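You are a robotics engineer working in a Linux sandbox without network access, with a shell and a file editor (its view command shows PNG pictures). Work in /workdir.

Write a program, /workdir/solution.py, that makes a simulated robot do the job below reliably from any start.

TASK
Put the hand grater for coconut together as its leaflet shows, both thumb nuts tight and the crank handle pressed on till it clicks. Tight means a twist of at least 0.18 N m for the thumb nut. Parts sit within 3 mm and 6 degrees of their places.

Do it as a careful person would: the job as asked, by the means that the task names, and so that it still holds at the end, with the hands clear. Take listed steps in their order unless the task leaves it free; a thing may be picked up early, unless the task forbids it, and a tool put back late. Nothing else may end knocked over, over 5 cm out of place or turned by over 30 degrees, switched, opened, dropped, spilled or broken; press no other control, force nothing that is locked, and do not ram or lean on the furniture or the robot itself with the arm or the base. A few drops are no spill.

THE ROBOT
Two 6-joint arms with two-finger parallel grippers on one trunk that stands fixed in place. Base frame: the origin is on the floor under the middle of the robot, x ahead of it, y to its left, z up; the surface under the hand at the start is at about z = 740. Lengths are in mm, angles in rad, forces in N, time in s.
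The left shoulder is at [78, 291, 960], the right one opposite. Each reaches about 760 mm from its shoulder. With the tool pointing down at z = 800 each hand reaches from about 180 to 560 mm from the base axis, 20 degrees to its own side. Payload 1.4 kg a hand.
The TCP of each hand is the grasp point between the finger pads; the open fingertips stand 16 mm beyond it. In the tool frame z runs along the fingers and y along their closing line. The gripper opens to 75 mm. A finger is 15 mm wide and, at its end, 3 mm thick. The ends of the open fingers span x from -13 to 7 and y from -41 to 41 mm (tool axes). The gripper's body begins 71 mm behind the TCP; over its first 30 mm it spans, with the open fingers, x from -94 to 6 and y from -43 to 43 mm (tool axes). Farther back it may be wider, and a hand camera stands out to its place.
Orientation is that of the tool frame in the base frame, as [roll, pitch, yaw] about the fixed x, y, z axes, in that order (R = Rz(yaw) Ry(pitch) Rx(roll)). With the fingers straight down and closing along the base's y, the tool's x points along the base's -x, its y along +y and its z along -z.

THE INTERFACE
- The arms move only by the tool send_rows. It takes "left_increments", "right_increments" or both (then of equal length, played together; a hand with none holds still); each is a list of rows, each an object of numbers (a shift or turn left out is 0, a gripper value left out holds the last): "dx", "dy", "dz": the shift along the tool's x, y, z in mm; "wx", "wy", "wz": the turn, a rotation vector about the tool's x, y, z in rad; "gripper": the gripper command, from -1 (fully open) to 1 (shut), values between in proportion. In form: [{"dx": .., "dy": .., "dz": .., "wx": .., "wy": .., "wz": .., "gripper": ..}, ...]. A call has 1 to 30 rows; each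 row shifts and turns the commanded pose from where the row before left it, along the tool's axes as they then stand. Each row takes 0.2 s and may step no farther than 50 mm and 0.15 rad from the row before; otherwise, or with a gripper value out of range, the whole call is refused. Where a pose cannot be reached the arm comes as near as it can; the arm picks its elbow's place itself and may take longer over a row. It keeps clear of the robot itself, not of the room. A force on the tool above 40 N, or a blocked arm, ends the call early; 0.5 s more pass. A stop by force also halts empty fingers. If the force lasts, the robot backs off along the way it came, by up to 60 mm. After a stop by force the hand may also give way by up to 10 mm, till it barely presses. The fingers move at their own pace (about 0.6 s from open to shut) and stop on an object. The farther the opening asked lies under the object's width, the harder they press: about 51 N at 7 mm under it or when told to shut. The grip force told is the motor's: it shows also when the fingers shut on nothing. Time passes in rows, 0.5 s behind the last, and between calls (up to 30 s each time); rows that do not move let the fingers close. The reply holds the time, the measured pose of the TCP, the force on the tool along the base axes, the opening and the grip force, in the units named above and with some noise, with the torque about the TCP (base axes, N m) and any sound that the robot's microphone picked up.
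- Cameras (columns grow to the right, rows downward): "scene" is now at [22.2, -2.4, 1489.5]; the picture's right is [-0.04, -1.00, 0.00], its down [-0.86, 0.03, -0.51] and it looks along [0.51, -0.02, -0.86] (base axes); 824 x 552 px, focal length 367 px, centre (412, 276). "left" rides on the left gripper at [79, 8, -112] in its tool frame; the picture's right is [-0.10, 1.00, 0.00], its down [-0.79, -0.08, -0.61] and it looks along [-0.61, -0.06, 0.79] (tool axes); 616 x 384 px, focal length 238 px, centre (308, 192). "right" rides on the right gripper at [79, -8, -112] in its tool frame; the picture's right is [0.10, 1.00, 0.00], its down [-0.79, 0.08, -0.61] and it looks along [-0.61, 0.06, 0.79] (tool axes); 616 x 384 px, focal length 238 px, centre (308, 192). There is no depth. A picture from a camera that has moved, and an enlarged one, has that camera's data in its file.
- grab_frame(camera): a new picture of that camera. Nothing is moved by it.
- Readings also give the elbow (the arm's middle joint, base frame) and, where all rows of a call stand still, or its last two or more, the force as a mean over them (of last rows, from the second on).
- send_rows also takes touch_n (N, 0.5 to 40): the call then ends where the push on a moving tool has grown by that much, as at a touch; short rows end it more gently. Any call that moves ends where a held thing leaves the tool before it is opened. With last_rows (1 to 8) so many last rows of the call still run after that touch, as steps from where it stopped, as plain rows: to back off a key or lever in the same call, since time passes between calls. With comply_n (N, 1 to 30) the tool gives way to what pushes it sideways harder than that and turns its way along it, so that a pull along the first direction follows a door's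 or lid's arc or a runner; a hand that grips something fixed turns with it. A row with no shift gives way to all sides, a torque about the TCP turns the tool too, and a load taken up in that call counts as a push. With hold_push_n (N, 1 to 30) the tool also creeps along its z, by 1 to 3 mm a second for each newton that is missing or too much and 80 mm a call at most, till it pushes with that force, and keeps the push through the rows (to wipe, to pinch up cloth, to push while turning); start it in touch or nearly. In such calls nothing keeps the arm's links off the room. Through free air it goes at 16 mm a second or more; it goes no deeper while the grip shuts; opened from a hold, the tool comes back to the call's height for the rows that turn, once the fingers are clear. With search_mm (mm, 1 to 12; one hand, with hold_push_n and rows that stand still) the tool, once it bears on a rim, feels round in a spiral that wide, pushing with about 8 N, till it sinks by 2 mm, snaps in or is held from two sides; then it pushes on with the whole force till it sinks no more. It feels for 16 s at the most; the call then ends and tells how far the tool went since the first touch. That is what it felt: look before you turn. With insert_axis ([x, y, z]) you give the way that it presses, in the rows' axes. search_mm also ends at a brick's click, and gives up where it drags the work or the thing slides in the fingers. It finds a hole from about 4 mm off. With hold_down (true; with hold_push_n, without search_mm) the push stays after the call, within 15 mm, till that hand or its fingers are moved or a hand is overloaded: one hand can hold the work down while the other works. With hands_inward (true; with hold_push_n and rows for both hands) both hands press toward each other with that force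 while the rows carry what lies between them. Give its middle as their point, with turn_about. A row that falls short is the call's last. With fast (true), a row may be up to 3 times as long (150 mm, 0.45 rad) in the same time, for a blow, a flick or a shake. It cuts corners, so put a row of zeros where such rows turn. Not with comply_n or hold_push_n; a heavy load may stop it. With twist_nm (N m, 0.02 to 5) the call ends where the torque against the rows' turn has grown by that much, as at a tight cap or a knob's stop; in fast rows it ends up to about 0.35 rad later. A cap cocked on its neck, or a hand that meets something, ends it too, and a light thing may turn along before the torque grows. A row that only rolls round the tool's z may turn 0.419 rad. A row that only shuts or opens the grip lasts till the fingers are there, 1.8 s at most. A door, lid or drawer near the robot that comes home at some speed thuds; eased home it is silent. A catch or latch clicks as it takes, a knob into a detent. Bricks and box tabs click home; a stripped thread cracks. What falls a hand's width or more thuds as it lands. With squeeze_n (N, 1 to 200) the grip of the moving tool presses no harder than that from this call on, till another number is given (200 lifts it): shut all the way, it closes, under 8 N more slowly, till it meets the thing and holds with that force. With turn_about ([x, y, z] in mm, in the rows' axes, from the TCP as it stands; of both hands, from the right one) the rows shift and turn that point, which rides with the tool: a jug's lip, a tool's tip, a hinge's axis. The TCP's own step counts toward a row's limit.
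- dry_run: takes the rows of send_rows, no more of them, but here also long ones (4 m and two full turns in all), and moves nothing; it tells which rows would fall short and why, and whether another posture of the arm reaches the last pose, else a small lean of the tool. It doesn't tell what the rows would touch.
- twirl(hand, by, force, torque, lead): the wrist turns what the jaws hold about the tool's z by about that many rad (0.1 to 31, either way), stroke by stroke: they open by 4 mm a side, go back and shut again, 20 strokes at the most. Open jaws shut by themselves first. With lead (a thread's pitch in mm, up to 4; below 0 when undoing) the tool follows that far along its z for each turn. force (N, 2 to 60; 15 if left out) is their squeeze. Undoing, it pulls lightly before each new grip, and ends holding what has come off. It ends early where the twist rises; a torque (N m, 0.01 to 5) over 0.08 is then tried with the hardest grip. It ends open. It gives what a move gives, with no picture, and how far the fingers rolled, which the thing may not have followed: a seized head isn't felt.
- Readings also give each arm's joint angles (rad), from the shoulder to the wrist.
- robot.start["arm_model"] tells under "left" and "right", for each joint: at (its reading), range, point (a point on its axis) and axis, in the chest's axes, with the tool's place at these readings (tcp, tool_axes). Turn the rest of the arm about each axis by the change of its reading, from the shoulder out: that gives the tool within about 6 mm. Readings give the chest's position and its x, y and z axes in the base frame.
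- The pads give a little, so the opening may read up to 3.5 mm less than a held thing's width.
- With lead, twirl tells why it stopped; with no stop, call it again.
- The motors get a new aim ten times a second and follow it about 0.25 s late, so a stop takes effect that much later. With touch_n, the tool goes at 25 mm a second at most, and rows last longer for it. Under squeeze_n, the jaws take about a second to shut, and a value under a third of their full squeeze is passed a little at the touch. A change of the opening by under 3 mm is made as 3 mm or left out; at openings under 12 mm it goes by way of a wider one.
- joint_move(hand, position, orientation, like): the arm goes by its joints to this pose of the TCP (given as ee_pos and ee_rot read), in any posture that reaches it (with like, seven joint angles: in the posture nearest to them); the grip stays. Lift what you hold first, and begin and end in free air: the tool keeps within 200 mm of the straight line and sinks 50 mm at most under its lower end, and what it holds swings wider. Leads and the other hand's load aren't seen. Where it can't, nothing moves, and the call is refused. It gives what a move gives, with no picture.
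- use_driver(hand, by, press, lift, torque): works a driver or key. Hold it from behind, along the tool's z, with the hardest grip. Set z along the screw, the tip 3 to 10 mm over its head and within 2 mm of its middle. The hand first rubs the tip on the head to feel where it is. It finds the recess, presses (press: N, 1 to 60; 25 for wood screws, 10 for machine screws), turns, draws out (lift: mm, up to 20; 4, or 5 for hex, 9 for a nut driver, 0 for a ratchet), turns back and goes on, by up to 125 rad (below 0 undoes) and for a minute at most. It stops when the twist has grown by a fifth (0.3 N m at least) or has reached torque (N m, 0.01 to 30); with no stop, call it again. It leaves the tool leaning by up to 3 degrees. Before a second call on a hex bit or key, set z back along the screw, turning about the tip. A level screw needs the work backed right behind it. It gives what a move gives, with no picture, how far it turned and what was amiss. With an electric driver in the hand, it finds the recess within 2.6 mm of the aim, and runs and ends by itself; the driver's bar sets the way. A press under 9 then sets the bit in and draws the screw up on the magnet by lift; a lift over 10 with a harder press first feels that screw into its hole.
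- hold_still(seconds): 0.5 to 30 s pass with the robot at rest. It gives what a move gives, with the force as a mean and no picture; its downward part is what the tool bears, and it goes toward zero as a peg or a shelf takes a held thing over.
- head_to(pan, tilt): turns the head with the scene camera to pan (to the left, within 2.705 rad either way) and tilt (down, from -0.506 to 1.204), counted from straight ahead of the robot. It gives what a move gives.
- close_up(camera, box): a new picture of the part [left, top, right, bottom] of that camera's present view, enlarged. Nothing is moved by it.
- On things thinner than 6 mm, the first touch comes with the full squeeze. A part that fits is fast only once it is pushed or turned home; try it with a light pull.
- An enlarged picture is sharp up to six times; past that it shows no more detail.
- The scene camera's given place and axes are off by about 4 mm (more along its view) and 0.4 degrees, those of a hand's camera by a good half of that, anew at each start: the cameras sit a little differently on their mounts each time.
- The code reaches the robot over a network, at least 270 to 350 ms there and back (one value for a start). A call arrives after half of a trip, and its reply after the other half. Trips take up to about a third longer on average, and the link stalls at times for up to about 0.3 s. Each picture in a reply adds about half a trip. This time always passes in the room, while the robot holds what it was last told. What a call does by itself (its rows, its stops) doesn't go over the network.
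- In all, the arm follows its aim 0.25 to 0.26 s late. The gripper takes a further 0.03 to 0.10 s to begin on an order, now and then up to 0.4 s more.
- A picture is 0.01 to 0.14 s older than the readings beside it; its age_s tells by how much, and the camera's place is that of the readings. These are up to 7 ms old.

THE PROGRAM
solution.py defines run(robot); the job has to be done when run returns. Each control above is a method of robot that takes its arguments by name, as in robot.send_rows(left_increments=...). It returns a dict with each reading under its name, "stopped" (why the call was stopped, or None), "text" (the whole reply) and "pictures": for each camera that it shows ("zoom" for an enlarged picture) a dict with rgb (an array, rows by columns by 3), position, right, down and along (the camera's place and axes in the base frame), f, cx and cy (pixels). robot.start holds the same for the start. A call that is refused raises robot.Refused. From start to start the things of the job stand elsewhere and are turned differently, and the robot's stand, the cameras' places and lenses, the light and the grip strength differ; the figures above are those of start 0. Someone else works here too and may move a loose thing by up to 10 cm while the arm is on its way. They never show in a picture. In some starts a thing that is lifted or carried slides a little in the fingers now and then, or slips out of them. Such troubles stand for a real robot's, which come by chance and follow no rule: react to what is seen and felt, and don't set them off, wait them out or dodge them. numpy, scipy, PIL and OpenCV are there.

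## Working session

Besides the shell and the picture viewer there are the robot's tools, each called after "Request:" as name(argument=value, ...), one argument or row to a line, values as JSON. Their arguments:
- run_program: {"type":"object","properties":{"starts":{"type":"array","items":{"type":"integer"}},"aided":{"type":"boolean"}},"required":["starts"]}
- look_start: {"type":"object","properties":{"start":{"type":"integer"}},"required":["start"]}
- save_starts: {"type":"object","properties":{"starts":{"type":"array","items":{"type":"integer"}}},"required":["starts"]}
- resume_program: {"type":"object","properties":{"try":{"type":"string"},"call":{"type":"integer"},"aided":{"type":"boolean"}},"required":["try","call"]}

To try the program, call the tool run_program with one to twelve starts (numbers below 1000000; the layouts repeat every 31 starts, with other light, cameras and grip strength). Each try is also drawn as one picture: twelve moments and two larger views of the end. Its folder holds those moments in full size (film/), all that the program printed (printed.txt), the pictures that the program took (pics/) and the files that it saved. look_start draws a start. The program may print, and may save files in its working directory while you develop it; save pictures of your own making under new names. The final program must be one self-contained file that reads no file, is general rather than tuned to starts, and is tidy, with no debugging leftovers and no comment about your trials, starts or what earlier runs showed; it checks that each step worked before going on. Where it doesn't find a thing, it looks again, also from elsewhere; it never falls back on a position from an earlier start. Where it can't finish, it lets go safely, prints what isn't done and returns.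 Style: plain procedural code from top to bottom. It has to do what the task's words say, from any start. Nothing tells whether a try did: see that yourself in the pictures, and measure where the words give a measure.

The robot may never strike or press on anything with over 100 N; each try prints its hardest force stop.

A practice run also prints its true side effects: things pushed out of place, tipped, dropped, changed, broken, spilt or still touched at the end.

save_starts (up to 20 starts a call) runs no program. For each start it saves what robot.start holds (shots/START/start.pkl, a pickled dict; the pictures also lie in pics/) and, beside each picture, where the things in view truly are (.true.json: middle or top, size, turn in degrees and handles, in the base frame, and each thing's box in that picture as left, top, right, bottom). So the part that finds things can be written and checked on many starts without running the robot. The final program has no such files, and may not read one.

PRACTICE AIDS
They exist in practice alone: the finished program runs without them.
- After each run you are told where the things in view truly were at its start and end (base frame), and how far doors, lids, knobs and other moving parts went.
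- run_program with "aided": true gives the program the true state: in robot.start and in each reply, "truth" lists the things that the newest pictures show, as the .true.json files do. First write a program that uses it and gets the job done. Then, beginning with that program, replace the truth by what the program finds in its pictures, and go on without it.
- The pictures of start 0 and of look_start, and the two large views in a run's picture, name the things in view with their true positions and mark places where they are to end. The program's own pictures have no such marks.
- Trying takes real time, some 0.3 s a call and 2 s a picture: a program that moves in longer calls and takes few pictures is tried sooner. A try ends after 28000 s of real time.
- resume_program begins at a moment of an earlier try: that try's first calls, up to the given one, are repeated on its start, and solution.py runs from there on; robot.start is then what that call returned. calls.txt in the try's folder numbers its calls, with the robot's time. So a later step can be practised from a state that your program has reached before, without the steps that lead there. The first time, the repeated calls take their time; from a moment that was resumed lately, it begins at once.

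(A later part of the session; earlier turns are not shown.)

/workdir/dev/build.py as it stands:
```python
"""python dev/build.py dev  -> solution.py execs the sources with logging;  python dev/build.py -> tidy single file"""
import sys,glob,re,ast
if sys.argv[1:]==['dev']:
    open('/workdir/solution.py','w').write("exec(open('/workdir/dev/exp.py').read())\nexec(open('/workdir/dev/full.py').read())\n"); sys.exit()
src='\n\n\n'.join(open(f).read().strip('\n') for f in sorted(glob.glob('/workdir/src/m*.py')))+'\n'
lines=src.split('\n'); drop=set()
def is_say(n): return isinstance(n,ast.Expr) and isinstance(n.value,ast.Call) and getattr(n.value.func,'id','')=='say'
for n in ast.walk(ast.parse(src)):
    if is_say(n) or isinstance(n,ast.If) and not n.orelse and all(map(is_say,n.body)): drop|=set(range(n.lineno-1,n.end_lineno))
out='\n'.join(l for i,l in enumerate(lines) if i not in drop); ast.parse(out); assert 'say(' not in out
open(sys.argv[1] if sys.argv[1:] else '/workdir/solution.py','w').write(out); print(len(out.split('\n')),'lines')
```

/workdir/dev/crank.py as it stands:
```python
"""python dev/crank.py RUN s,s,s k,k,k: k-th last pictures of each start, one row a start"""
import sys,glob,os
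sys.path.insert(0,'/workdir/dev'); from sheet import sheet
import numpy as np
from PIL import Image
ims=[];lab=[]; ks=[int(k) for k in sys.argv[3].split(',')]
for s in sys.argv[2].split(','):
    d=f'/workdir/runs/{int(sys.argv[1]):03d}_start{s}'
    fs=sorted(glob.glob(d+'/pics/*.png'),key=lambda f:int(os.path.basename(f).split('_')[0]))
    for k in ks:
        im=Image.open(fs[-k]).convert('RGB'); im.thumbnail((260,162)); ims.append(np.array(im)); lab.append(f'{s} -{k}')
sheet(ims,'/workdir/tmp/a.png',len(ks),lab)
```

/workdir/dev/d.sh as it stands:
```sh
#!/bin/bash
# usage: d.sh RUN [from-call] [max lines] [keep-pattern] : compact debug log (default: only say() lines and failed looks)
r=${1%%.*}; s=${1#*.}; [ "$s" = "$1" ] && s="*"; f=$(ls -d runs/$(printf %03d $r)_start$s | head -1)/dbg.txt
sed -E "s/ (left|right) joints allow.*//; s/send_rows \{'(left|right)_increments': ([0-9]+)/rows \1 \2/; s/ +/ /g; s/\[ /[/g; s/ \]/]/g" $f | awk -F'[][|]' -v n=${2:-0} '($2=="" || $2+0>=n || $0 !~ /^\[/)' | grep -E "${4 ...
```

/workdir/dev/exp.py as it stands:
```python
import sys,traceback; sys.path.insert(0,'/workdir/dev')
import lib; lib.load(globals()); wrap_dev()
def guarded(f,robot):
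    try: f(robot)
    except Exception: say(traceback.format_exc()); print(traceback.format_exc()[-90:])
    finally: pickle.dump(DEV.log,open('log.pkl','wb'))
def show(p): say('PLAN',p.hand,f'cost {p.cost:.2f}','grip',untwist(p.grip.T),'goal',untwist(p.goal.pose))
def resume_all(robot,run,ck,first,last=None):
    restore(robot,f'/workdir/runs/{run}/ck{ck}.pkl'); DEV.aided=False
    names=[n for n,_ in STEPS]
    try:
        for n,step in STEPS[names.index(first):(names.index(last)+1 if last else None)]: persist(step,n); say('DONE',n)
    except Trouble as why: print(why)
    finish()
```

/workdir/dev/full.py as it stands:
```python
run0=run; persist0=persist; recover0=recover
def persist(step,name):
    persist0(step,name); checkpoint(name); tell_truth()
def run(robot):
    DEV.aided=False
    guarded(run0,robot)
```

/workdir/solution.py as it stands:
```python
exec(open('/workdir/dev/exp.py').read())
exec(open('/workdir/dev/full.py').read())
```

```bash
cd /workdir; for s in 207 208 209 211 212 214 215 216 213 210 224 232; do echo "== $s"; grep -E -i "leant|TROUBLE|snap|click" runs/058_start$s/dbg.txt | cut -c1-170 | head -8; done; python dev/crank.py 58 207 16,14,12,11,10,9
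```

```text
== 207
[550|1214] send_rows {'right_increments': 15} pos [ 454.1 -137.8  851.6] F [-1.9 -3.   0. ] M [0.23 0.   0.11] w 5.5 g 59.9  right joints allow a turn about the tool's z 
[550|1214] pressed 22 snap
== 208
[509|1153] send_rows {'right_increments': 15} pos [ 444.9 -167.3  857.3] F [-1.5 -2.   0. ] M [-0.07  0.01  0.11] w 5.7 g 58.3  right joints allow a turn about the tool's
[509|1153] pressed 22 snap
== 209
[296|540] TROUBLE hopper the left arm stopped: out of reach 
[549|1252] send_rows {'right_increments': 16} pos [420.9 -60.6 864.8] F [-2.5 -4.  -1.2] M [ 0.19 -0.01  0.09] w 5.8 g 57.1  right joints allow a turn about the tool's z 
[549|1252] pressed 22 snap
== 211
[456|1034] TROUBLE crank the right camera does not find the crank 
[504|1131] send_rows {'right_increments': 16} pos [448.4 -25.7 869.3] F [-0.6 -2.  -1. ] M [ 0.01 -0.01  0.15] w 5.7 g 57.8  right joints allow a turn about the tool's z 
[504|1131] pressed 22 snap
[523|1167] TROUBLE pusher the left arm stopped: stopped in row 22 (left hand): the held thing left the tool; the commanded pose is now the measured one 
[545|1209] TROUBLE pusher the left arm stopped: stopped in row 12 (left hand): the held thing left the tool; the commanded pose is now the measured one 
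== 212
[71|105] TROUBLE pan the left camera does not find the pan 
[158|282] TROUBLE block 2 the left camera does not find the block 2 
[314|580] TROUBLE hopper the left arm stopped: out of reach 
[595|1339] send_rows {'right_increments': 16} pos [416.5 -83.6 865.5] F [ 1.4 -0.2 -1.2] M [-0.01 -0.05  0.06] w 5.7 g 52.0  right joints allow a turn about the tool's z 
[595|1339] pressed 22 snap
== 214
[318|574] TROUBLE hopper the left camera does not find the hopper 
[563|1267] send_rows {'right_increments': 13} pos [ 471.1 -218.8  849.6] F [ 1.6 -0.8 -1.2] M [0.03 0.01 0.03] w 5.9 g 57.0  right joints allow a turn about the tool's z 
[563|1267] pressed 22 snap
== 215
[500|1150] send_rows {'right_increments': 15} pos [ 469.6 -177.6  849.4] F [-0.2 -1.6 -0.1] M [ 0.04 -0.04  0.11] w 5.8 g 54.0  right joints allow a turn about the tool's
[500|1150] pressed 22 snap
== 216
[224|392] TROUBLE frame the left camera does not find the hopper 
[576|1312] send_rows {'right_increments': 16} pos [433.9 -49.1 853.3] F [-1.  -1.9 -0.1] M [ 0.06 -0.02  0.09] w 5.8 g 54.9  right joints allow a turn about the tool's z 
[576|1312] pressed 22 snap
== 213
[87|127] TROUBLE pan the left arm stopped: stopped in row 4 (left hand): the held thing left the tool; the commanded pose is now the measured one 
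[252|463] TROUBLE pan the pan is not in the middle 
[704|1526] send_rows {'left_increments': 18} pos [355.6 157.3 853.3] F [-3.2  1.1 -0.7] M [-0.02 -0.06  0.15] w 6.1 g 54.7  left joints allow a turn about the tool's z of
[704|1526] pressed 22 snap
== 210
[140|230] TROUBLE block 1 the right camera does not find the block 1 
[600|1314] send_rows {'right_increments': 13} pos [ 487.9 -235.9  855.3] F [ 2.1 -1.2 -1.1] M [ 0.03 -0.04  0.01] w 5.8 g 55.7  right joints allow a turn about the tool's
[600|1314] pressed 22 snap
== 224
[186|337] TROUBLE pan no free way for the right hand 
[526|1114] TROUBLE nut 2 the right arm stopped: stopped in row 8 (right hand): the held thing left the tool; the commanded pose is now the measured one 
[719|1592] send_rows {'right_increments': 16} pos [523.8  62.5 862.9] F [-0.6 -3.6 -0.7] M [0.05 0.01 0.04] w 5.9 g 52.1  right joints allow a turn about the tool's z of:
[719|1592] pressed 22 snap
== 232
[332|592] TROUBLE roller the left arm stopped: out of reach 
[583|1297] send_rows {'right_increments': 16} pos [417.9 -22.7 873.5] F [-1.5 -2.  -0.9] M [ 0.03 -0.01  0.04] w 5.8 g 51.3  right joints allow a turn about the tool's z 
[583|1297] pressed 23.5 snap
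```

View /workdir/runs/058_start207/film.png

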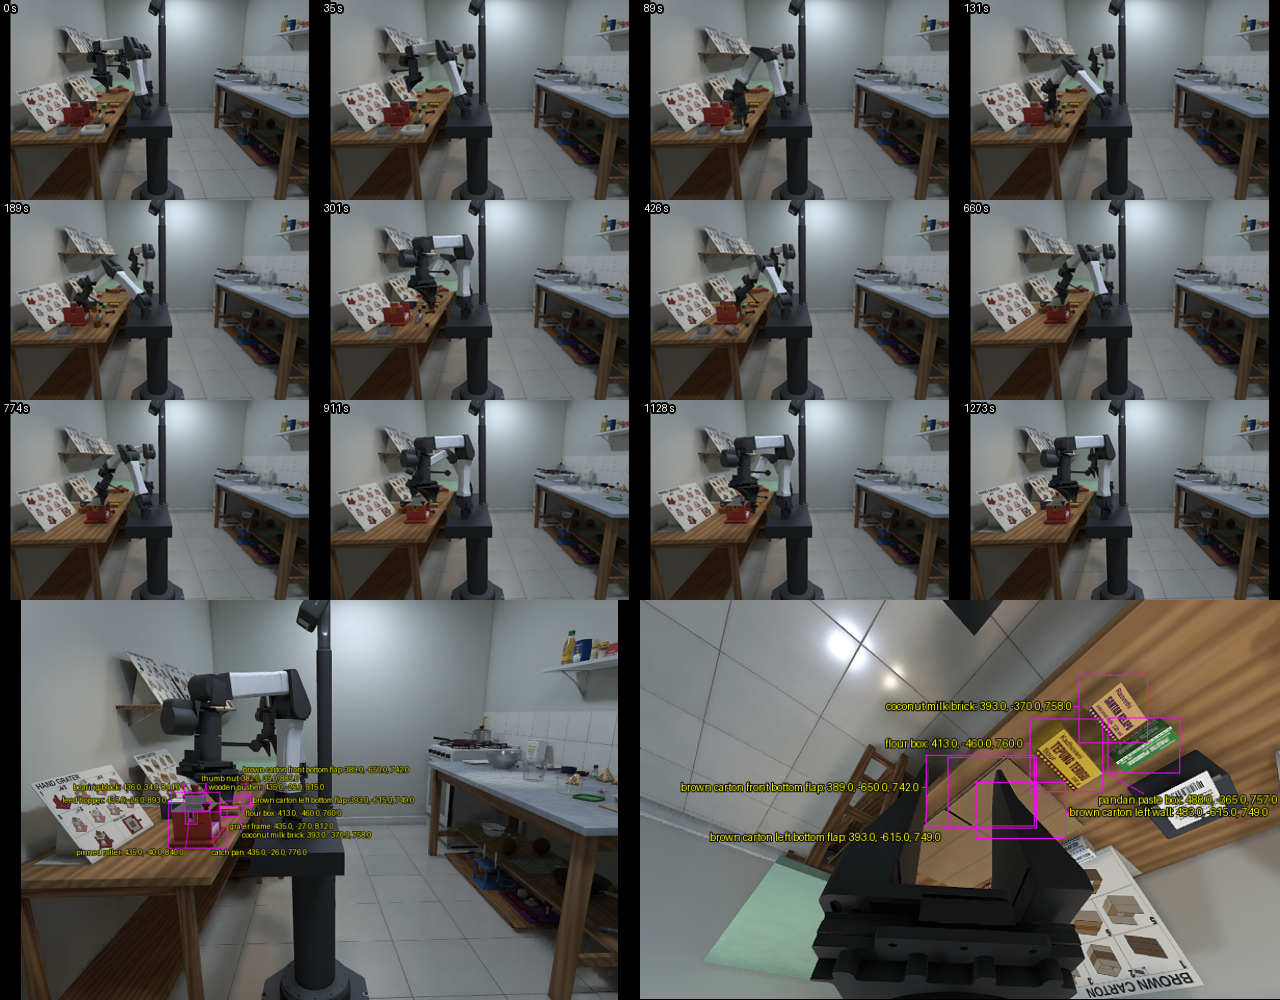

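View /workdir/tmp/a.png

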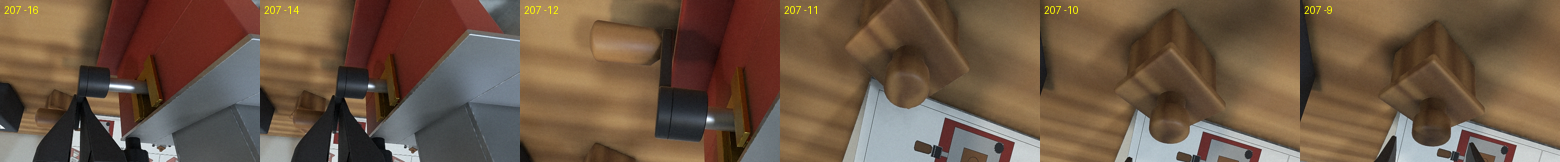

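```bash
cd /workdir && cat dev/crank.py | head -30; dev/d.sh 58.213 225 60 'pan|TROUBLE' | cut -c1-200
```

```text
"""python dev/crank.py RUN s,s,s k,k,k: k-th last pictures of each start, one row a start"""
import sys,glob,os
sys.path.insert(0,'/workdir/dev'); from sheet import sheet
import numpy as np
from PIL import Image
ims=[];lab=[]; ks=[int(k) for k in sys.argv[3].split(',')]
for s in sys.argv[2].split(','):
    d=f'/workdir/runs/{int(sys.argv[1]):03d}_start{s}'
    fs=sorted(glob.glob(d+'/pics/*.png'),key=lambda f:int(os.path.basename(f).split('_')[0]))
    for k in ks:
        im=Image.open(fs[-k]).convert('RGB'); im.thumbnail((260,162)); ims.append(np.array(im)); lab.append(f'{s} -{k}')
sheet(ims,'/workdir/tmp/a.png',len(ks),lab)
[225|402] look left ('pan', 'frame') ok=True f=238 1.4s corr 3.6mm 0.60deg fra 537/73/96/0.9 hop 13/81/100/0.6 pan 268/63/73/0.5 rol 153/71/77/0.2 blo2 160/74/88/0.7
[227|406] look left ('pan', 'frame') ok=True f=238 1.2s corr 1.9mm 0.19deg fra 436/75/100/1.2 pan 289/69/99/1.9 blo2 17/59/53/0.2
[227|406] pan before [0.88 -0.18 18.04 0.05 -0.03 179.36]
[229|410] look left ('pan', 'frame') ok=True f=238 2.0s corr 1.4mm 0.19deg fra 479/70/99/1.0 pan 294/71/99/1.3
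[229|410] pan [0.9 -0.25 17.9 0.07 -0.02 179.34] friction 1.0 tip [2.11 0.23 23.66]
[232|413] look left ('pan', 'frame') ok=True f=238 1.4s corr 1.4mm 0.21deg fra 502/72/99/1.1 pan 280/67/99/1.3 rol 45/82/98/1.2 blo2 116/70/83/0.6
[232|413] pan after [0.94 -0.27 17.76 0.09 -0.02 179.36]
[236|425] look left ('pan', 'frame') ok=True f=378 1.6s corr 2.5mm 0.59deg fra 533/79/95/0.8 hop 178/80/100/0.7 pan 342/70/92/1.0 rol 158/74/73/0.7 blo2 75/70/81/0.4 nut1 47/83/74/0.9 nut2 44/80/91/0.
[236|425] pan from above [2.89 -0.26 18.18 0.04 -0.01 179.66] eye [9.45 6.21 305.31]
[239|436] look left ('pan', 'frame') ok=True f=238 1.7s corr 3.4mm 0.63deg fra 533/74/98/0.8 pan 270/62/80/0.8 rol 150/71/78/0.5 blo2 168/72/86/0.6
[241|440] look left ('pan', 'frame') ok=True f=238 1.6s corr 1.0mm 0.21deg fra 486/74/100/0.7 pan 285/69/100/1.9 blo2 26/61/69/0.3
[241|440] pan before [1.02 -0.18 18.03 0.04 -0.04 179.37]
[243|444] look left ('pan', 'frame') ok=True f=238 1.5s corr 1.5mm 0.30deg fra 477/72/99/1.4 pan 297/71/99/1.3
[243|444] pan [0.99 -0.3 17.9 0.06 -0.05 179.35] friction 1.0 tip [1.28 -0.4 23.69]
[245|448] look left ('pan', 'frame') ok=True f=238 1.5s corr 0.9mm 0.20deg fra 474/71/99/1.9 pan 297/69/100/1.6
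[245|448] pan [0.58 -0.24 17.87 0.02 -0.04 179.43] friction 1.2 tip [1.47 -0.34 23.87]
[248|451] look left ('pan', 'frame') ok=True f=238 1.3s corr 2.3mm 0.48deg fra 496/74/100/1.4 pan 284/67/95/0.6 rol 48/81/96/0.6 blo2 123/68/83/1.2
[248|451] pan after [0.49 -0.28 17.84 0.03 -0.02 179.39]
[252|463] look left ('pan', 'frame') ok=True f=378 1.4s corr 2.2mm 0.47deg fra 534/79/95/0.8 hop 177/81/100/0.7 pan 343/67/94/1.0 rol 161/75/75/0.7 blo2 80/71/81/0.3 nut1 47/83/79/0.7 nut2 44/83/91/0.
[252|463] pan from above [2.79 -0.28 18.18 0.04 -0.01 179.64] eye [11.1 5.53 305.87]
[252|463] TROUBLE pan the pan is not in the middle 
[254|466] look left ('pan', 'frame') ok=True f=375 1.7s corr 0.3mm 0.13deg fra 529/79/94/0.9 hop 213/81/94/0.4 pan 332/65/92/0.4 rol 160/72/74/0.7 blo2 89/73/78/0.4 nut1 46/82/80/0.6 nut2 43/81/91/0.4
[254|466] pan from above [0.42 -0.2 17.99 -0.05 0.03 179.26] eye [13.39 7.7 308.14]
[254|466] CHECKPOINT 254 pan
[254|466] DONE pan
[257|472] look left ('roller',) ok=True f=430 1.7s corr 1.1mm 0.21deg fra 555/73/100/0.8 pan 19/86/68/0.4 rol 258/69/71/1.5 blo1 16/71/94/0.2 blo2 203/74/57/0.4 nut1 62/79/76/0.5
[280|512] look left ('frame',) ok=True f=506 1.7s corr 1.3mm 0.08deg fra 619/75/100/0.5 hop 74/76/85/0.5 pan 290/74/84/1.2
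[282|514] look left ('frame',) ok=True f=426 1.2s corr 0.8mm 0.24deg fra 574/76/100/0.6 hop 34/80/88/0.7 pan 243/76/93/0.9
[284|518] look left ('frame',) ok=True f=428 1.2s corr 0.2mm 0.08deg fra 562/77/100/0.3 hop 21/77/100/1.0 pan 256/72/93/0.9
[297|537] look left ('frame',) ok=True f=436 1.3s corr 0.4mm 0.14deg fra 610/75/100/2.0 pan 236/76/97/1.7 blo1 14/87/64/0.2 nut1 32/77/75/0.2
[303|551] look left ('pan', 'frame') ok=True f=376 1.9s corr 2.2mm 0.34deg fra 542/80/94/0.7 hop 50/81/100/1.0 pan 342/66/99/0.4 pus 131/80/95/1.1 blo1 32/81/97/0.5 blo2 214/74/60/0.6 nut1 46/82/54/0.
[303|551] pan from above [0.09 -0.04 17.98 -0.05 0.03 179.] eye [13.42 5.07 304.3]
[318|581] look left ('block 1', 'frame') ok=True f=394 1.6s corr 1.0mm 0.31deg fra 604/76/100/0.8 hop 105/82/93/0.6 pan 297/75/98/1.0 blo1 279/79/85/0.4 blo2 44/78/91/0.7
[320|585] look left ('block 1', 'frame') ok=True f=377 1.3s corr 0.8mm 0.13deg fra 607/77/100/0.8 hop 101/78/94/0.3 pan 286/73/99/0.4 blo1 272/79/81/0.2 blo2 41/81/98/0.6
[322|588] look left ('block 1', 'frame') ok=True f=377 1.7s corr 0.5mm 0.12deg fra 613/77/100/1.1 hop 99/82/93/0.4 pan 285/73/99/0.5 blo1 271/79/82/0.1 blo2 53/78/89/0.6
[324|591] look left ('block 1', 'frame') ok=True f=368 1.3s corr 0.4mm 0.04deg fra 605/77/100/0.5 hop 102/79/96/0.3 pan 279/73/98/0.3 blo1 261/80/81/0.2 blo2 51/78/98/0.4
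[327|602] look left ('block 1', 'frame') ok=True f=356 2.4s corr 0.9mm 0.13deg fra 609/77/100/1.1 hop 108/78/97/0.2 pan 278/70/99/0.5 blo1 223/77/78/3.7 blo2 101/75/93/0.3
[329|605] look left ('block 1', 'frame') ok=True f=324 1.6s corr 0.7mm 0.16deg fra 623/75/99/0.6 hop 55/77/100/0.5 pan 264/79/98/0.3 blo1 196/77/80/1.7 blo2 183/77/92/0.6 nut1 56/76/86/1.0
[331|609] look left ('block 1', 'frame') ok=True f=306 1.6s corr 0.3mm 0.10deg fra 619/76/100/0.4 hop 38/81/97/0.6 pan 227/77/97/0.3 blo1 164/77/80/0.8 blo2 186/77/91/0.3 nut1 60/81/93/0.9
[335|614] look left ('block 1', 'frame') ok=True f=348 1.5s corr 1.0mm 0.23deg fra 620/76/100/0.9 hop 78/76/96/0.3 pan 236/78/99/0.4 blo1 192/78/80/0.4 blo2 127/75/96/0.4 nut1 32/82/88/0.8
[373|676] look left ('block 2', 'frame') ok=True f=418 1.5s corr 1.2mm 0.23deg fra 500/78/99/0.4 pan 292/68/82/0.6 blo1 239/75/99/0.6 blo2 208/75/76/0.4 nut1 65/80/95/1.2
[375|680] look left ('block 2', 'frame') ok=True f=402 1.6s corr 0.4mm 0.09deg fra 478/79/99/0.4 pan 270/67/84/0.4 blo1 252/74/98/0.5 blo2 207/76/75/0.5 nut1 65/80/100/1.4
[377|683] look left ('block 2', 'frame') ok=True f=402 1.4s corr 0.2mm 0.01deg fra 474/79/100/0.3 pan 273/68/85/0.5 blo1 252/75/98/0.4 blo2 204/77/78/0.3 nut1 65/81/92/1.1
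[379|687] look left ('block 2', 'frame') ok=True f=391 1.4s corr 0.7mm 0.08deg fra 469/79/99/0.7 pan 268/66/85/0.4 blo1 248/74/97/0.4 blo2 200/77/77/0.4 nut1 67/75/91/0.9
[382|697] look left ('block 2', 'frame') ok=True f=372 2.0s corr 0.5mm 0.09deg fra 475/79/99/0.5 pan 267/67/86/0.5 blo1 246/75/96/0.3 blo2 178/76/85/0.4 nut1 53/76/94/1.1
[384|701] look left ('block 2', 'frame') ok=True f=360 1.7s corr 0.9mm 0.10deg fra 465/79/99/0.5 pan 270/62/89/0.7 blo1 280/74/95/0.3 blo2 168/77/86/0.3 nut1 36/77/100/0.6
[386|705] look left ('block 2', 'frame') ok=True f=349 2.2s corr 0.6mm 0.06deg fra 458/78/99/0.3 pan 277/61/90/0.8 blo1 306/75/95/0.4 blo2 148/78/87/0.2 nut1 19/85/100/0.3
[390|709] look left ('block 2', 'frame') ok=True f=353 1.5s corr 1.1mm 0.12deg fra 462/80/97/0.7 pan 279/65/85/0.7 blo1 250/75/97/0.3 blo2 152/79/91/0.3 nut1 49/76/90/0.5
[406|739] look left ('roller', 'frame') ok=True f=334 1.7s corr 2.9mm 0.45deg fra 343/80/95/1.1 hop 250/77/94/0.8 pan 86/82/93/0.3 rol 271/79/88/0.4 pus 191/77/100/0.9 blo1 167/78/78/1.0 nut2 44/83/10
[408|743] look left ('roller', 'frame') ok=True f=334 2.2s corr 0.4mm 0.09deg fra 322/80/97/0.6 hop 214/74/95/0.8 pan 87/83/92/0.4 rol 271/79/75/0.2 pus 191/77/100/0.7 blo1 155/82/73/0.8 nut2 46/82/10
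[410|746] look left ('roller', 'frame') ok=True f=334 1.6s corr 0.3mm 0.06deg fra 325/80/98/0.7 hop 214/74/95/0.7 pan 88/83/92/0.6 rol 272/79/75/0.1 pus 190/76/100/0.4 blo1 185/81/63/0.6 nut2 46/82/10
[412|750] look left ('roller', 'frame') ok=True f=334 1.7s corr 0.2mm 0.09deg fra 327/79/98/0.6 hop 210/73/94/0.8 pan 92/83/93/0.3 rol 274/79/75/0.1 pus 189/75/99/0.5 blo1 175/82/70/0.4 nut2 45/83/100
[414|753] look left ('roller', 'frame') ok=True f=334 1.8s corr 0.6mm 0.08deg fra 321/79/97/0.7 hop 186/72/94/0.5 pan 89/82/92/0.2 rol 272/79/70/0.1 pus 181/77/99/0.6 blo1 182/81/77/0.7 nut2 46/79/98/
[416|758] look left ('roller', 'frame') ok=True f=334 1.6s corr 0.7mm 0.12deg fra 308/79/98/0.8 hop 147/68/93/0.7 pan 86/81/93/0.7 rol 259/79/71/0.1 pus 127/76/97/0.6 blo1 270/79/71/0.8 nut2 48/80/100
[419|768] look left ('roller', 'frame') ok=True f=320 1.9s corr 0.9mm 0.07deg fra 345/79/97/0.7 hop 144/77/96/0.4 pan 67/77/97/0.9 rol 192/78/81/0.4 pus 135/77/99/0.5 blo1 299/77/87/0.9 nut2 47/80/100
[421|772] look left ('roller', 'frame') ok=True f=303 1.7s corr 0.3mm 0.06deg fra 331/80/100/0.4 hop 106/72/99/0.4 pan 37/79/100/0.7 rol 153/72/59/0.2 pus 67/81/97/0.8 blo1 344/77/90/0.8 nut2 41/78/10
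[425|777] look left ('roller', 'frame') ok=True f=352 1.5s corr 0.7mm 0.11deg fra 376/79/98/0.8 hop 212/73/94/0.7 pan 97/78/82/0.4 rol 172/76/72/0.8 pus 177/78/99/0.6 blo1 279/80/90/0.8 blo2 85/78/76/
[439|803] look left ('hopper', 'frame') ok=True f=319 1.8s corr 3.0mm 0.23deg fra 349/80/98/1.3 hop 645/71/100/0.7 pan 28/83/82/0.5 rol 97/81/91/1.5 pus 184/72/99/0.5 blo1 197/80/88/0.6 blo2 90/75/90/
[474|863] look left ('nut 1', 'frame') ok=True f=380 1.5s corr 1.1mm 0.09deg hop 476/77/100/1.3 pan 13/63/100/0.5 rol 86/83/88/0.6 pus 201/78/87/0.7 cra 72/75/88/0.6 nut1 45/77/100/0.5 nut2 59/77/92/0
[476|866] look left ('nut 1', 'frame') ok=True f=385 1.5s corr 0.5mm 0.09deg hop 494/77/100/0.3 pan 13/65/100/0.2 rol 88/83/92/0.4 pus 200/79/92/0.5 cra 70/76/76/0.2 nut1 45/72/100/0.2 nut2 61/77/89/0
```

```bash
cd /workdir && cp -r src tmp/src_058 && python dev/build.py && python tmp/lint.py; awk 'length>130' solution.py | head -3; grep -n -E "open\(|pickle|truth|say\(|/workdir|exec\(|print\(|import " solution.py; grep -n -i -E "\b(run [0-9]|start [0-9]|trial|layout|debug|earlier run|TODO)" solution.py; sed -n 1,110p solution.py
```

```text
2573 lines
unused top []
attrs never read {None}
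6:from functools import lru_cache
7:from itertools import product
8:from types import SimpleNamespace as Bag
10:import cv2
11:import numpy as np
12:from numpy.linalg import inv, norm
13:from scipy.spatial.transform import Rotation
1144:def footprint(body, T, grow=0):
1154:    free = (now.ground <= TABLE) & ~np.any([footprint(*thing) for thing in things] + [~now.table | keep_clear], 0)
1491:    under = np.any([footprint(part.shape, where(name), 1) for name, part in now.parts.items()], 0)
2175:    return footprint(Bag(corners=box(70, 175, -75, 75, 0, 1).corners), where('frame') @ S)
2179:    return (crank_zone(S) & footprint(SHAPES['pusher'], where('pusher'))).any()
2248:    return footprint(Bag(corners=np.r_[corners, corners + shift]), np.eye(4), 2 - (now.daring > .3))
2310:    loose = {name: footprint(part.shape, where(name)) for name, part in now.parts.items()
2522:            print(f'{name}: {why}')
2537:            print(why)
2570:        print(why)
2572:    print('Not done: ' + ', '.join(name for name, _ in to_do) if to_do else 'The grater is put together.')
"""Puts the hand grater for coconut together in the order of its leaflet.

The hand cameras find the parts and measure them against models of their edges. Each measure also
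corrects a model of how the soft arms' true poses differ from their readings. Lengths are in mm.
"""
from functools import lru_cache
from itertools import product
from types import SimpleNamespace as Bag

import cv2
import numpy as np
from numpy.linalg import inv, norm
from scipy.spatial.transform import Rotation

TABLE = 740.
HANDS = ('left', 'right')
PAINTS = ('red', 'brass', 'black', 'steel', 'wood')
UP = np.array([0., 0., 1.])
DEG = np.pi / 180

# What is known while the program runs; run() fills it.
now = Bag()


class Trouble(Exception):
    """A move did not go as meant."""


# ---------------------------------------------------------------- geometry

def rot(w):
    return cv2.Rodrigues(np.asarray(w, float))[0]


def rotvec(R):
    return Rotation.from_matrix(R).as_rotvec()


def unit(v):
    return v / np.maximum(np.linalg.norm(v, axis=-1, keepdims=True), 1e-12)


def pose(p=(0, 0, 0), w=(0, 0, 0)):
    """A 4x4 pose from a shift and a rotation vector."""
    T = np.eye(4)
    T[:3, :3], T[:3, 3] = rot(w), p
    return T


def twist(x):
    return pose(x[:3], x[3:])


def untwist(T):
    return np.r_[T[:3, 3], rotvec(T[:3, :3])]


def apply(T, P):
    """Points P under a pose, or under a stack of poses."""
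    P = np.asarray(P, float)
    if P.ndim == 1:
        return T[..., :3, :3] @ P + T[..., :3, 3]
    return P @ np.swapaxes(T[..., :3, :3], -1, -2) + T[..., None, :3, 3]


def shifted(T, d):
    """A pose, or a stack of poses, shifted along the outer axes."""
    T = T.copy()
    T[..., :3, 3] += d
    return T


def axes(x, y, z, p):
    T = np.eye(4)
    T[:3] = np.c_[x, y, z, p]
    return T


def gap(A, B):
    """Distance and angle between two poses."""
    d = untwist(inv(A) @ B)
    return norm(d[:3]), norm(d[3:])


def loft(rings, paint='steel', bevel=0., crease=.6):
    """A convex solid through rings of corners: its face planes, and its edges with their two faces."""
    rings = np.asarray(rings, float)
    corners, after = rings.reshape(-1, 3), np.roll(rings, -1, 1)
    middle = corners.mean(0)
    sides = unit(np.cross(after[1:] - rings[:-1], rings[1:] - after[:-1]))
    sides *= np.sign(np.sum(sides * (rings[:-1] + after[1:] - 2 * middle), -1))[..., None]
    caps = [unit(np.cross(ring, np.roll(ring, -1, 0)).sum(0)) for ring in (rings[0], rings[-1])]
    caps = [n * np.sign(n @ (ring.mean(0) - middle)) for n, ring in zip(caps, (rings[0], rings[-1]))]
    faces = np.concatenate([np.tile(caps[0], rings[:1, :, :1].shape), sides, np.tile(caps[1], rings[:1, :, :1].shape)])
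    a, b, n1, n2 = [np.concatenate(pair).reshape(-1, 3) for pair in (
        (rings, rings[:-1]), (after, rings[1:]), (faces[:-1], np.roll(sides, 1, 1)), (faces[1:], sides))]
    normals = np.concatenate([sides.reshape(-1, 3), caps])
    return Bag(a=a, b=b, n1=n1, n2=n2, sharp=np.sum(n1 * n2, 1) < np.cos(crease), normals=normals,
               offsets=(corners @ normals.T).max(0), corners=corners, middle=middle,
               radius=norm(corners - middle, axis=1).max(), paint=paint, bevel=bevel)


def prism(outline, low, high, axis=2, **look):
    return loft([np.insert(np.asarray(outline, float), axis, h, axis=1) for h in (low, high)], **look)


def box(x0, x1, y0, y1, z0, z1, **look):
    return prism([(x0, y0), (x1, y0), (x1, y1), (x0, y1)], z0, z1, **look)
```

```bash
cd /workdir && sed -n '/^def fit_pan/,$p' solution.py | head -420
```

```text
def fit_pan(name):
    if now.parts[name].on != 'frame':
        if now.parts[name].on == 'table' and not nudge_plan():
            draw_near()
        lay_pan()
    if not nudge_plan(relative(name)[:3, 3]):
        draw_near()
    centre_pan()


def bring_frame(_):
    """Blocks that are in the way are fitted first if the hands reach both slots. Sliding shakes the pan about."""
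    blocks = [name for name in ('block 1', 'block 2') if now.parts[name].on == 'table']
    reached = blocks and put_costs(GRIPS['block'], block_goals(), HANDS).min((0, 2)).reshape(-1, 2).min(1).max() < 2.5
    draw_near(blocks if reached else ())
    if not now.pan_is_home:
        centre_pan()


def fit_roller(name):
    """Parts that the grater would hem in are moved off while they can still be taken."""
    built = [(SHAPES['roller'], where('frame') @ S @ pose((0, 0, 100))) for S in HALF_TURNS]
    for loose in NAMES[NAMES.index(name) + 1:]:
        if now.parts[name].on == 'table' and hemmed_in(loose, built, (2.2, 4, 20)):
            plan = set_down_plan(loose, spots(loose, cells_near(where('frame')[:3, 3], 190)))
            if plan:
                move(loose, plan)
        if loose == 'hopper':
            built.append((SHAPES[loose], where('frame') @ pose((0, 0, 128))))
    seat(name, roller_goals)


# ---------------------------------------------------------------- after a trouble

def put_back(hand):
    """Lower what a hand holds, in whatever pose, to where it was picked up."""
    name = held_by(hand)
    approach(hand, now.lifted_to[hand])
    ease(hand, shifted(now.picked_at[hand], UP * 2), step=6., shake=.5)
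    now.grip[hand] = Bag(width=opening_of(hand), loose=opening_of(hand) + 14)
    let_go(hand, 'table')
    now.lost.add(name)


def draw_back(hand):
    """Bring a hand out of wherever it is, and see whether and how it still holds its part."""
    name = held_by(hand)
    if name:
        call('hold_still', seconds=.8)
        doubt_more(name, grip_spread(relative(name), 3, .08))
        now.lost.discard(name)
        if opening_of(hand) < EMPTY:
            note(name, 'table', where(name), spread(1, .01))
            now.sag[hand] = now.bare_sag[hand]
            now.lost.add(name)
    if hand in now.way_back:
        if not held_by(hand):
            slide(hand, tool(hand))
            if now.reply[hand + '_grasp_force'] > 3:
                set_grip(hand, opening_of(hand) + 14)
        slide(hand, now.way_back.pop(hand), step=12.)
    if held_by(hand) and not look(hand, name):
        put_back(hand)


def frame_about(view):
    """Fit the frame, with what is on it, at places around its last one, coarsely at first. Tells whether it is there."""
    home, coarse = where('frame'), shrunk(view, .5)

    def fit_at(shift):
        note('frame', 'table', shifted(home, shift), flat_spread(home, 20, .12))
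        fit = measure(coarse, 'frame')
        doubt_more('frame', flat_spread(home, 2, .03))
        return fit and fit.good and measure(view, 'frame')

    return best_guess('frame', [np.zeros(3), *ring(65, 6)], fit_at, .58)


def frame_anywhere(view):
    """Search a whole view for the frame; what is on it has gone along. Tells whether it is there."""
    riders = {name: now.parts.pop(name) for name in list(now.parts) if now.parts[name].on == 'frame'}
    before = now.parts.pop('frame')
    found = spot(view, 'frame', OUTLINES['frame'])
    if found and where('frame')[:3, 0] @ before.pose[:3, 0] < 0:
        for rider in riders.values():
            rider.pose = HALF_TURNS[1] @ rider.pose
    now.parts = {'frame': before, **riders, **now.parts}
    return found


def find_frame(places):
    for hand, T in places:
        look_from(hand, T)
        look(hand)
        if frame_about(now.view) or frame_anywhere(now.view):
            return
    raise Trouble('the frame cannot be found')


def find_again(name):
    """Look for a lost part from high up: first where it was, then all around."""
    near = where(name)[:3, 3]
    in_air = now.parts[name].on == 'table' and apply(where(name), now.parts[name].shape.corners)[:, 2].min() > TABLE + 6
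    places = sorted(viewpoints(), key=lambda place: -seen_well(*place, near) + norm(place[1][:3, 3] - near) / 1000)
    for hand, T in places[:0 if in_air else 2 if now.parts[name].on == 'table' else 5]:
        look_from(hand, T)
        if find_pan(hand) if (name, now.parts[name].on) == ('pan', 'frame') else look(hand, name):
            return
    if name == 'frame':
        return find_frame(places[:6])
    search_anew(name)


def recover(afresh):
    for hand in HANDS:
        draw_back(hand)
        if afresh and held_by(hand):
            now.failed.append((hand, now.picked_at[hand]))
            put_back(hand)
    while now.lost:
        find_again(now.lost.pop())
    survey()


def persist(step, name):
    """Do a step; after a trouble, learn anew how things stand and try again, every third time with a new grip."""
    now.daring = now.lenience = 0.
    for tries in range(8):
        try:
            if tries:
                recover(tries % 3 == 0)
            return step(name)
        except (Trouble, ValueError) as why:
            print(f'{name}: {why}')
    raise Trouble(f'the {name} could not be fitted')


def finish():
    """Set down what is still held, and take the hands away."""
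    for hand in HANDS:
        try:
            draw_back(hand)
            if held_by(hand):
                plan = set_down_plan(held_by(hand), spots(held_by(hand)))
                if plan:
                    put_down(hand, plan.goal)
            park(hand)
        except Trouble as why:
            print(why)


# ---------------------------------------------------------------- the job

def find_parts(_):
    first = [(hand, viewpoint(hand, *place)) for hand in HANDS for place in ((25, 0, 0), (30, 1, 95), (25, 1, -95), (-20, 1, 0))]
    map_table(survey(first))


STEPS = [('parts', find_parts),
         ('pan', fit_pan),
         ('frame', bring_frame),
         ('block 1', lambda name: seat(name, block_goals)),
         ('block 2', lambda name: seat(name, block_goals)),
         ('frame', bring_frame),
         ('roller', fit_roller),
         ('hopper', lambda name: seat(name, hopper_goals, .5, 3.)),
         ('nut 1', fit_nut),
         ('nut 2', fit_nut),
         ('crank', fit_crank),
         ('pusher', lambda name: seat(name, pusher_goals))]


def run(robot):
    begin(robot)
    to_do = list(STEPS)
    try:
        while to_do:
            name, step = to_do[0]
            persist(step, name)
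            to_do.pop(0)
    except Exception as why:
        print(why)
    finish()
    print('Not done: ' + ', '.join(name for name, _ in to_do) if to_do else 'The grater is put together.')
```

```bash
cd /workdir && cp solution.py tmp/solution_059.py && md5sum solution.py
```

```text
a37ed7ff551a118197d42a323c28cbae  solution.py
```

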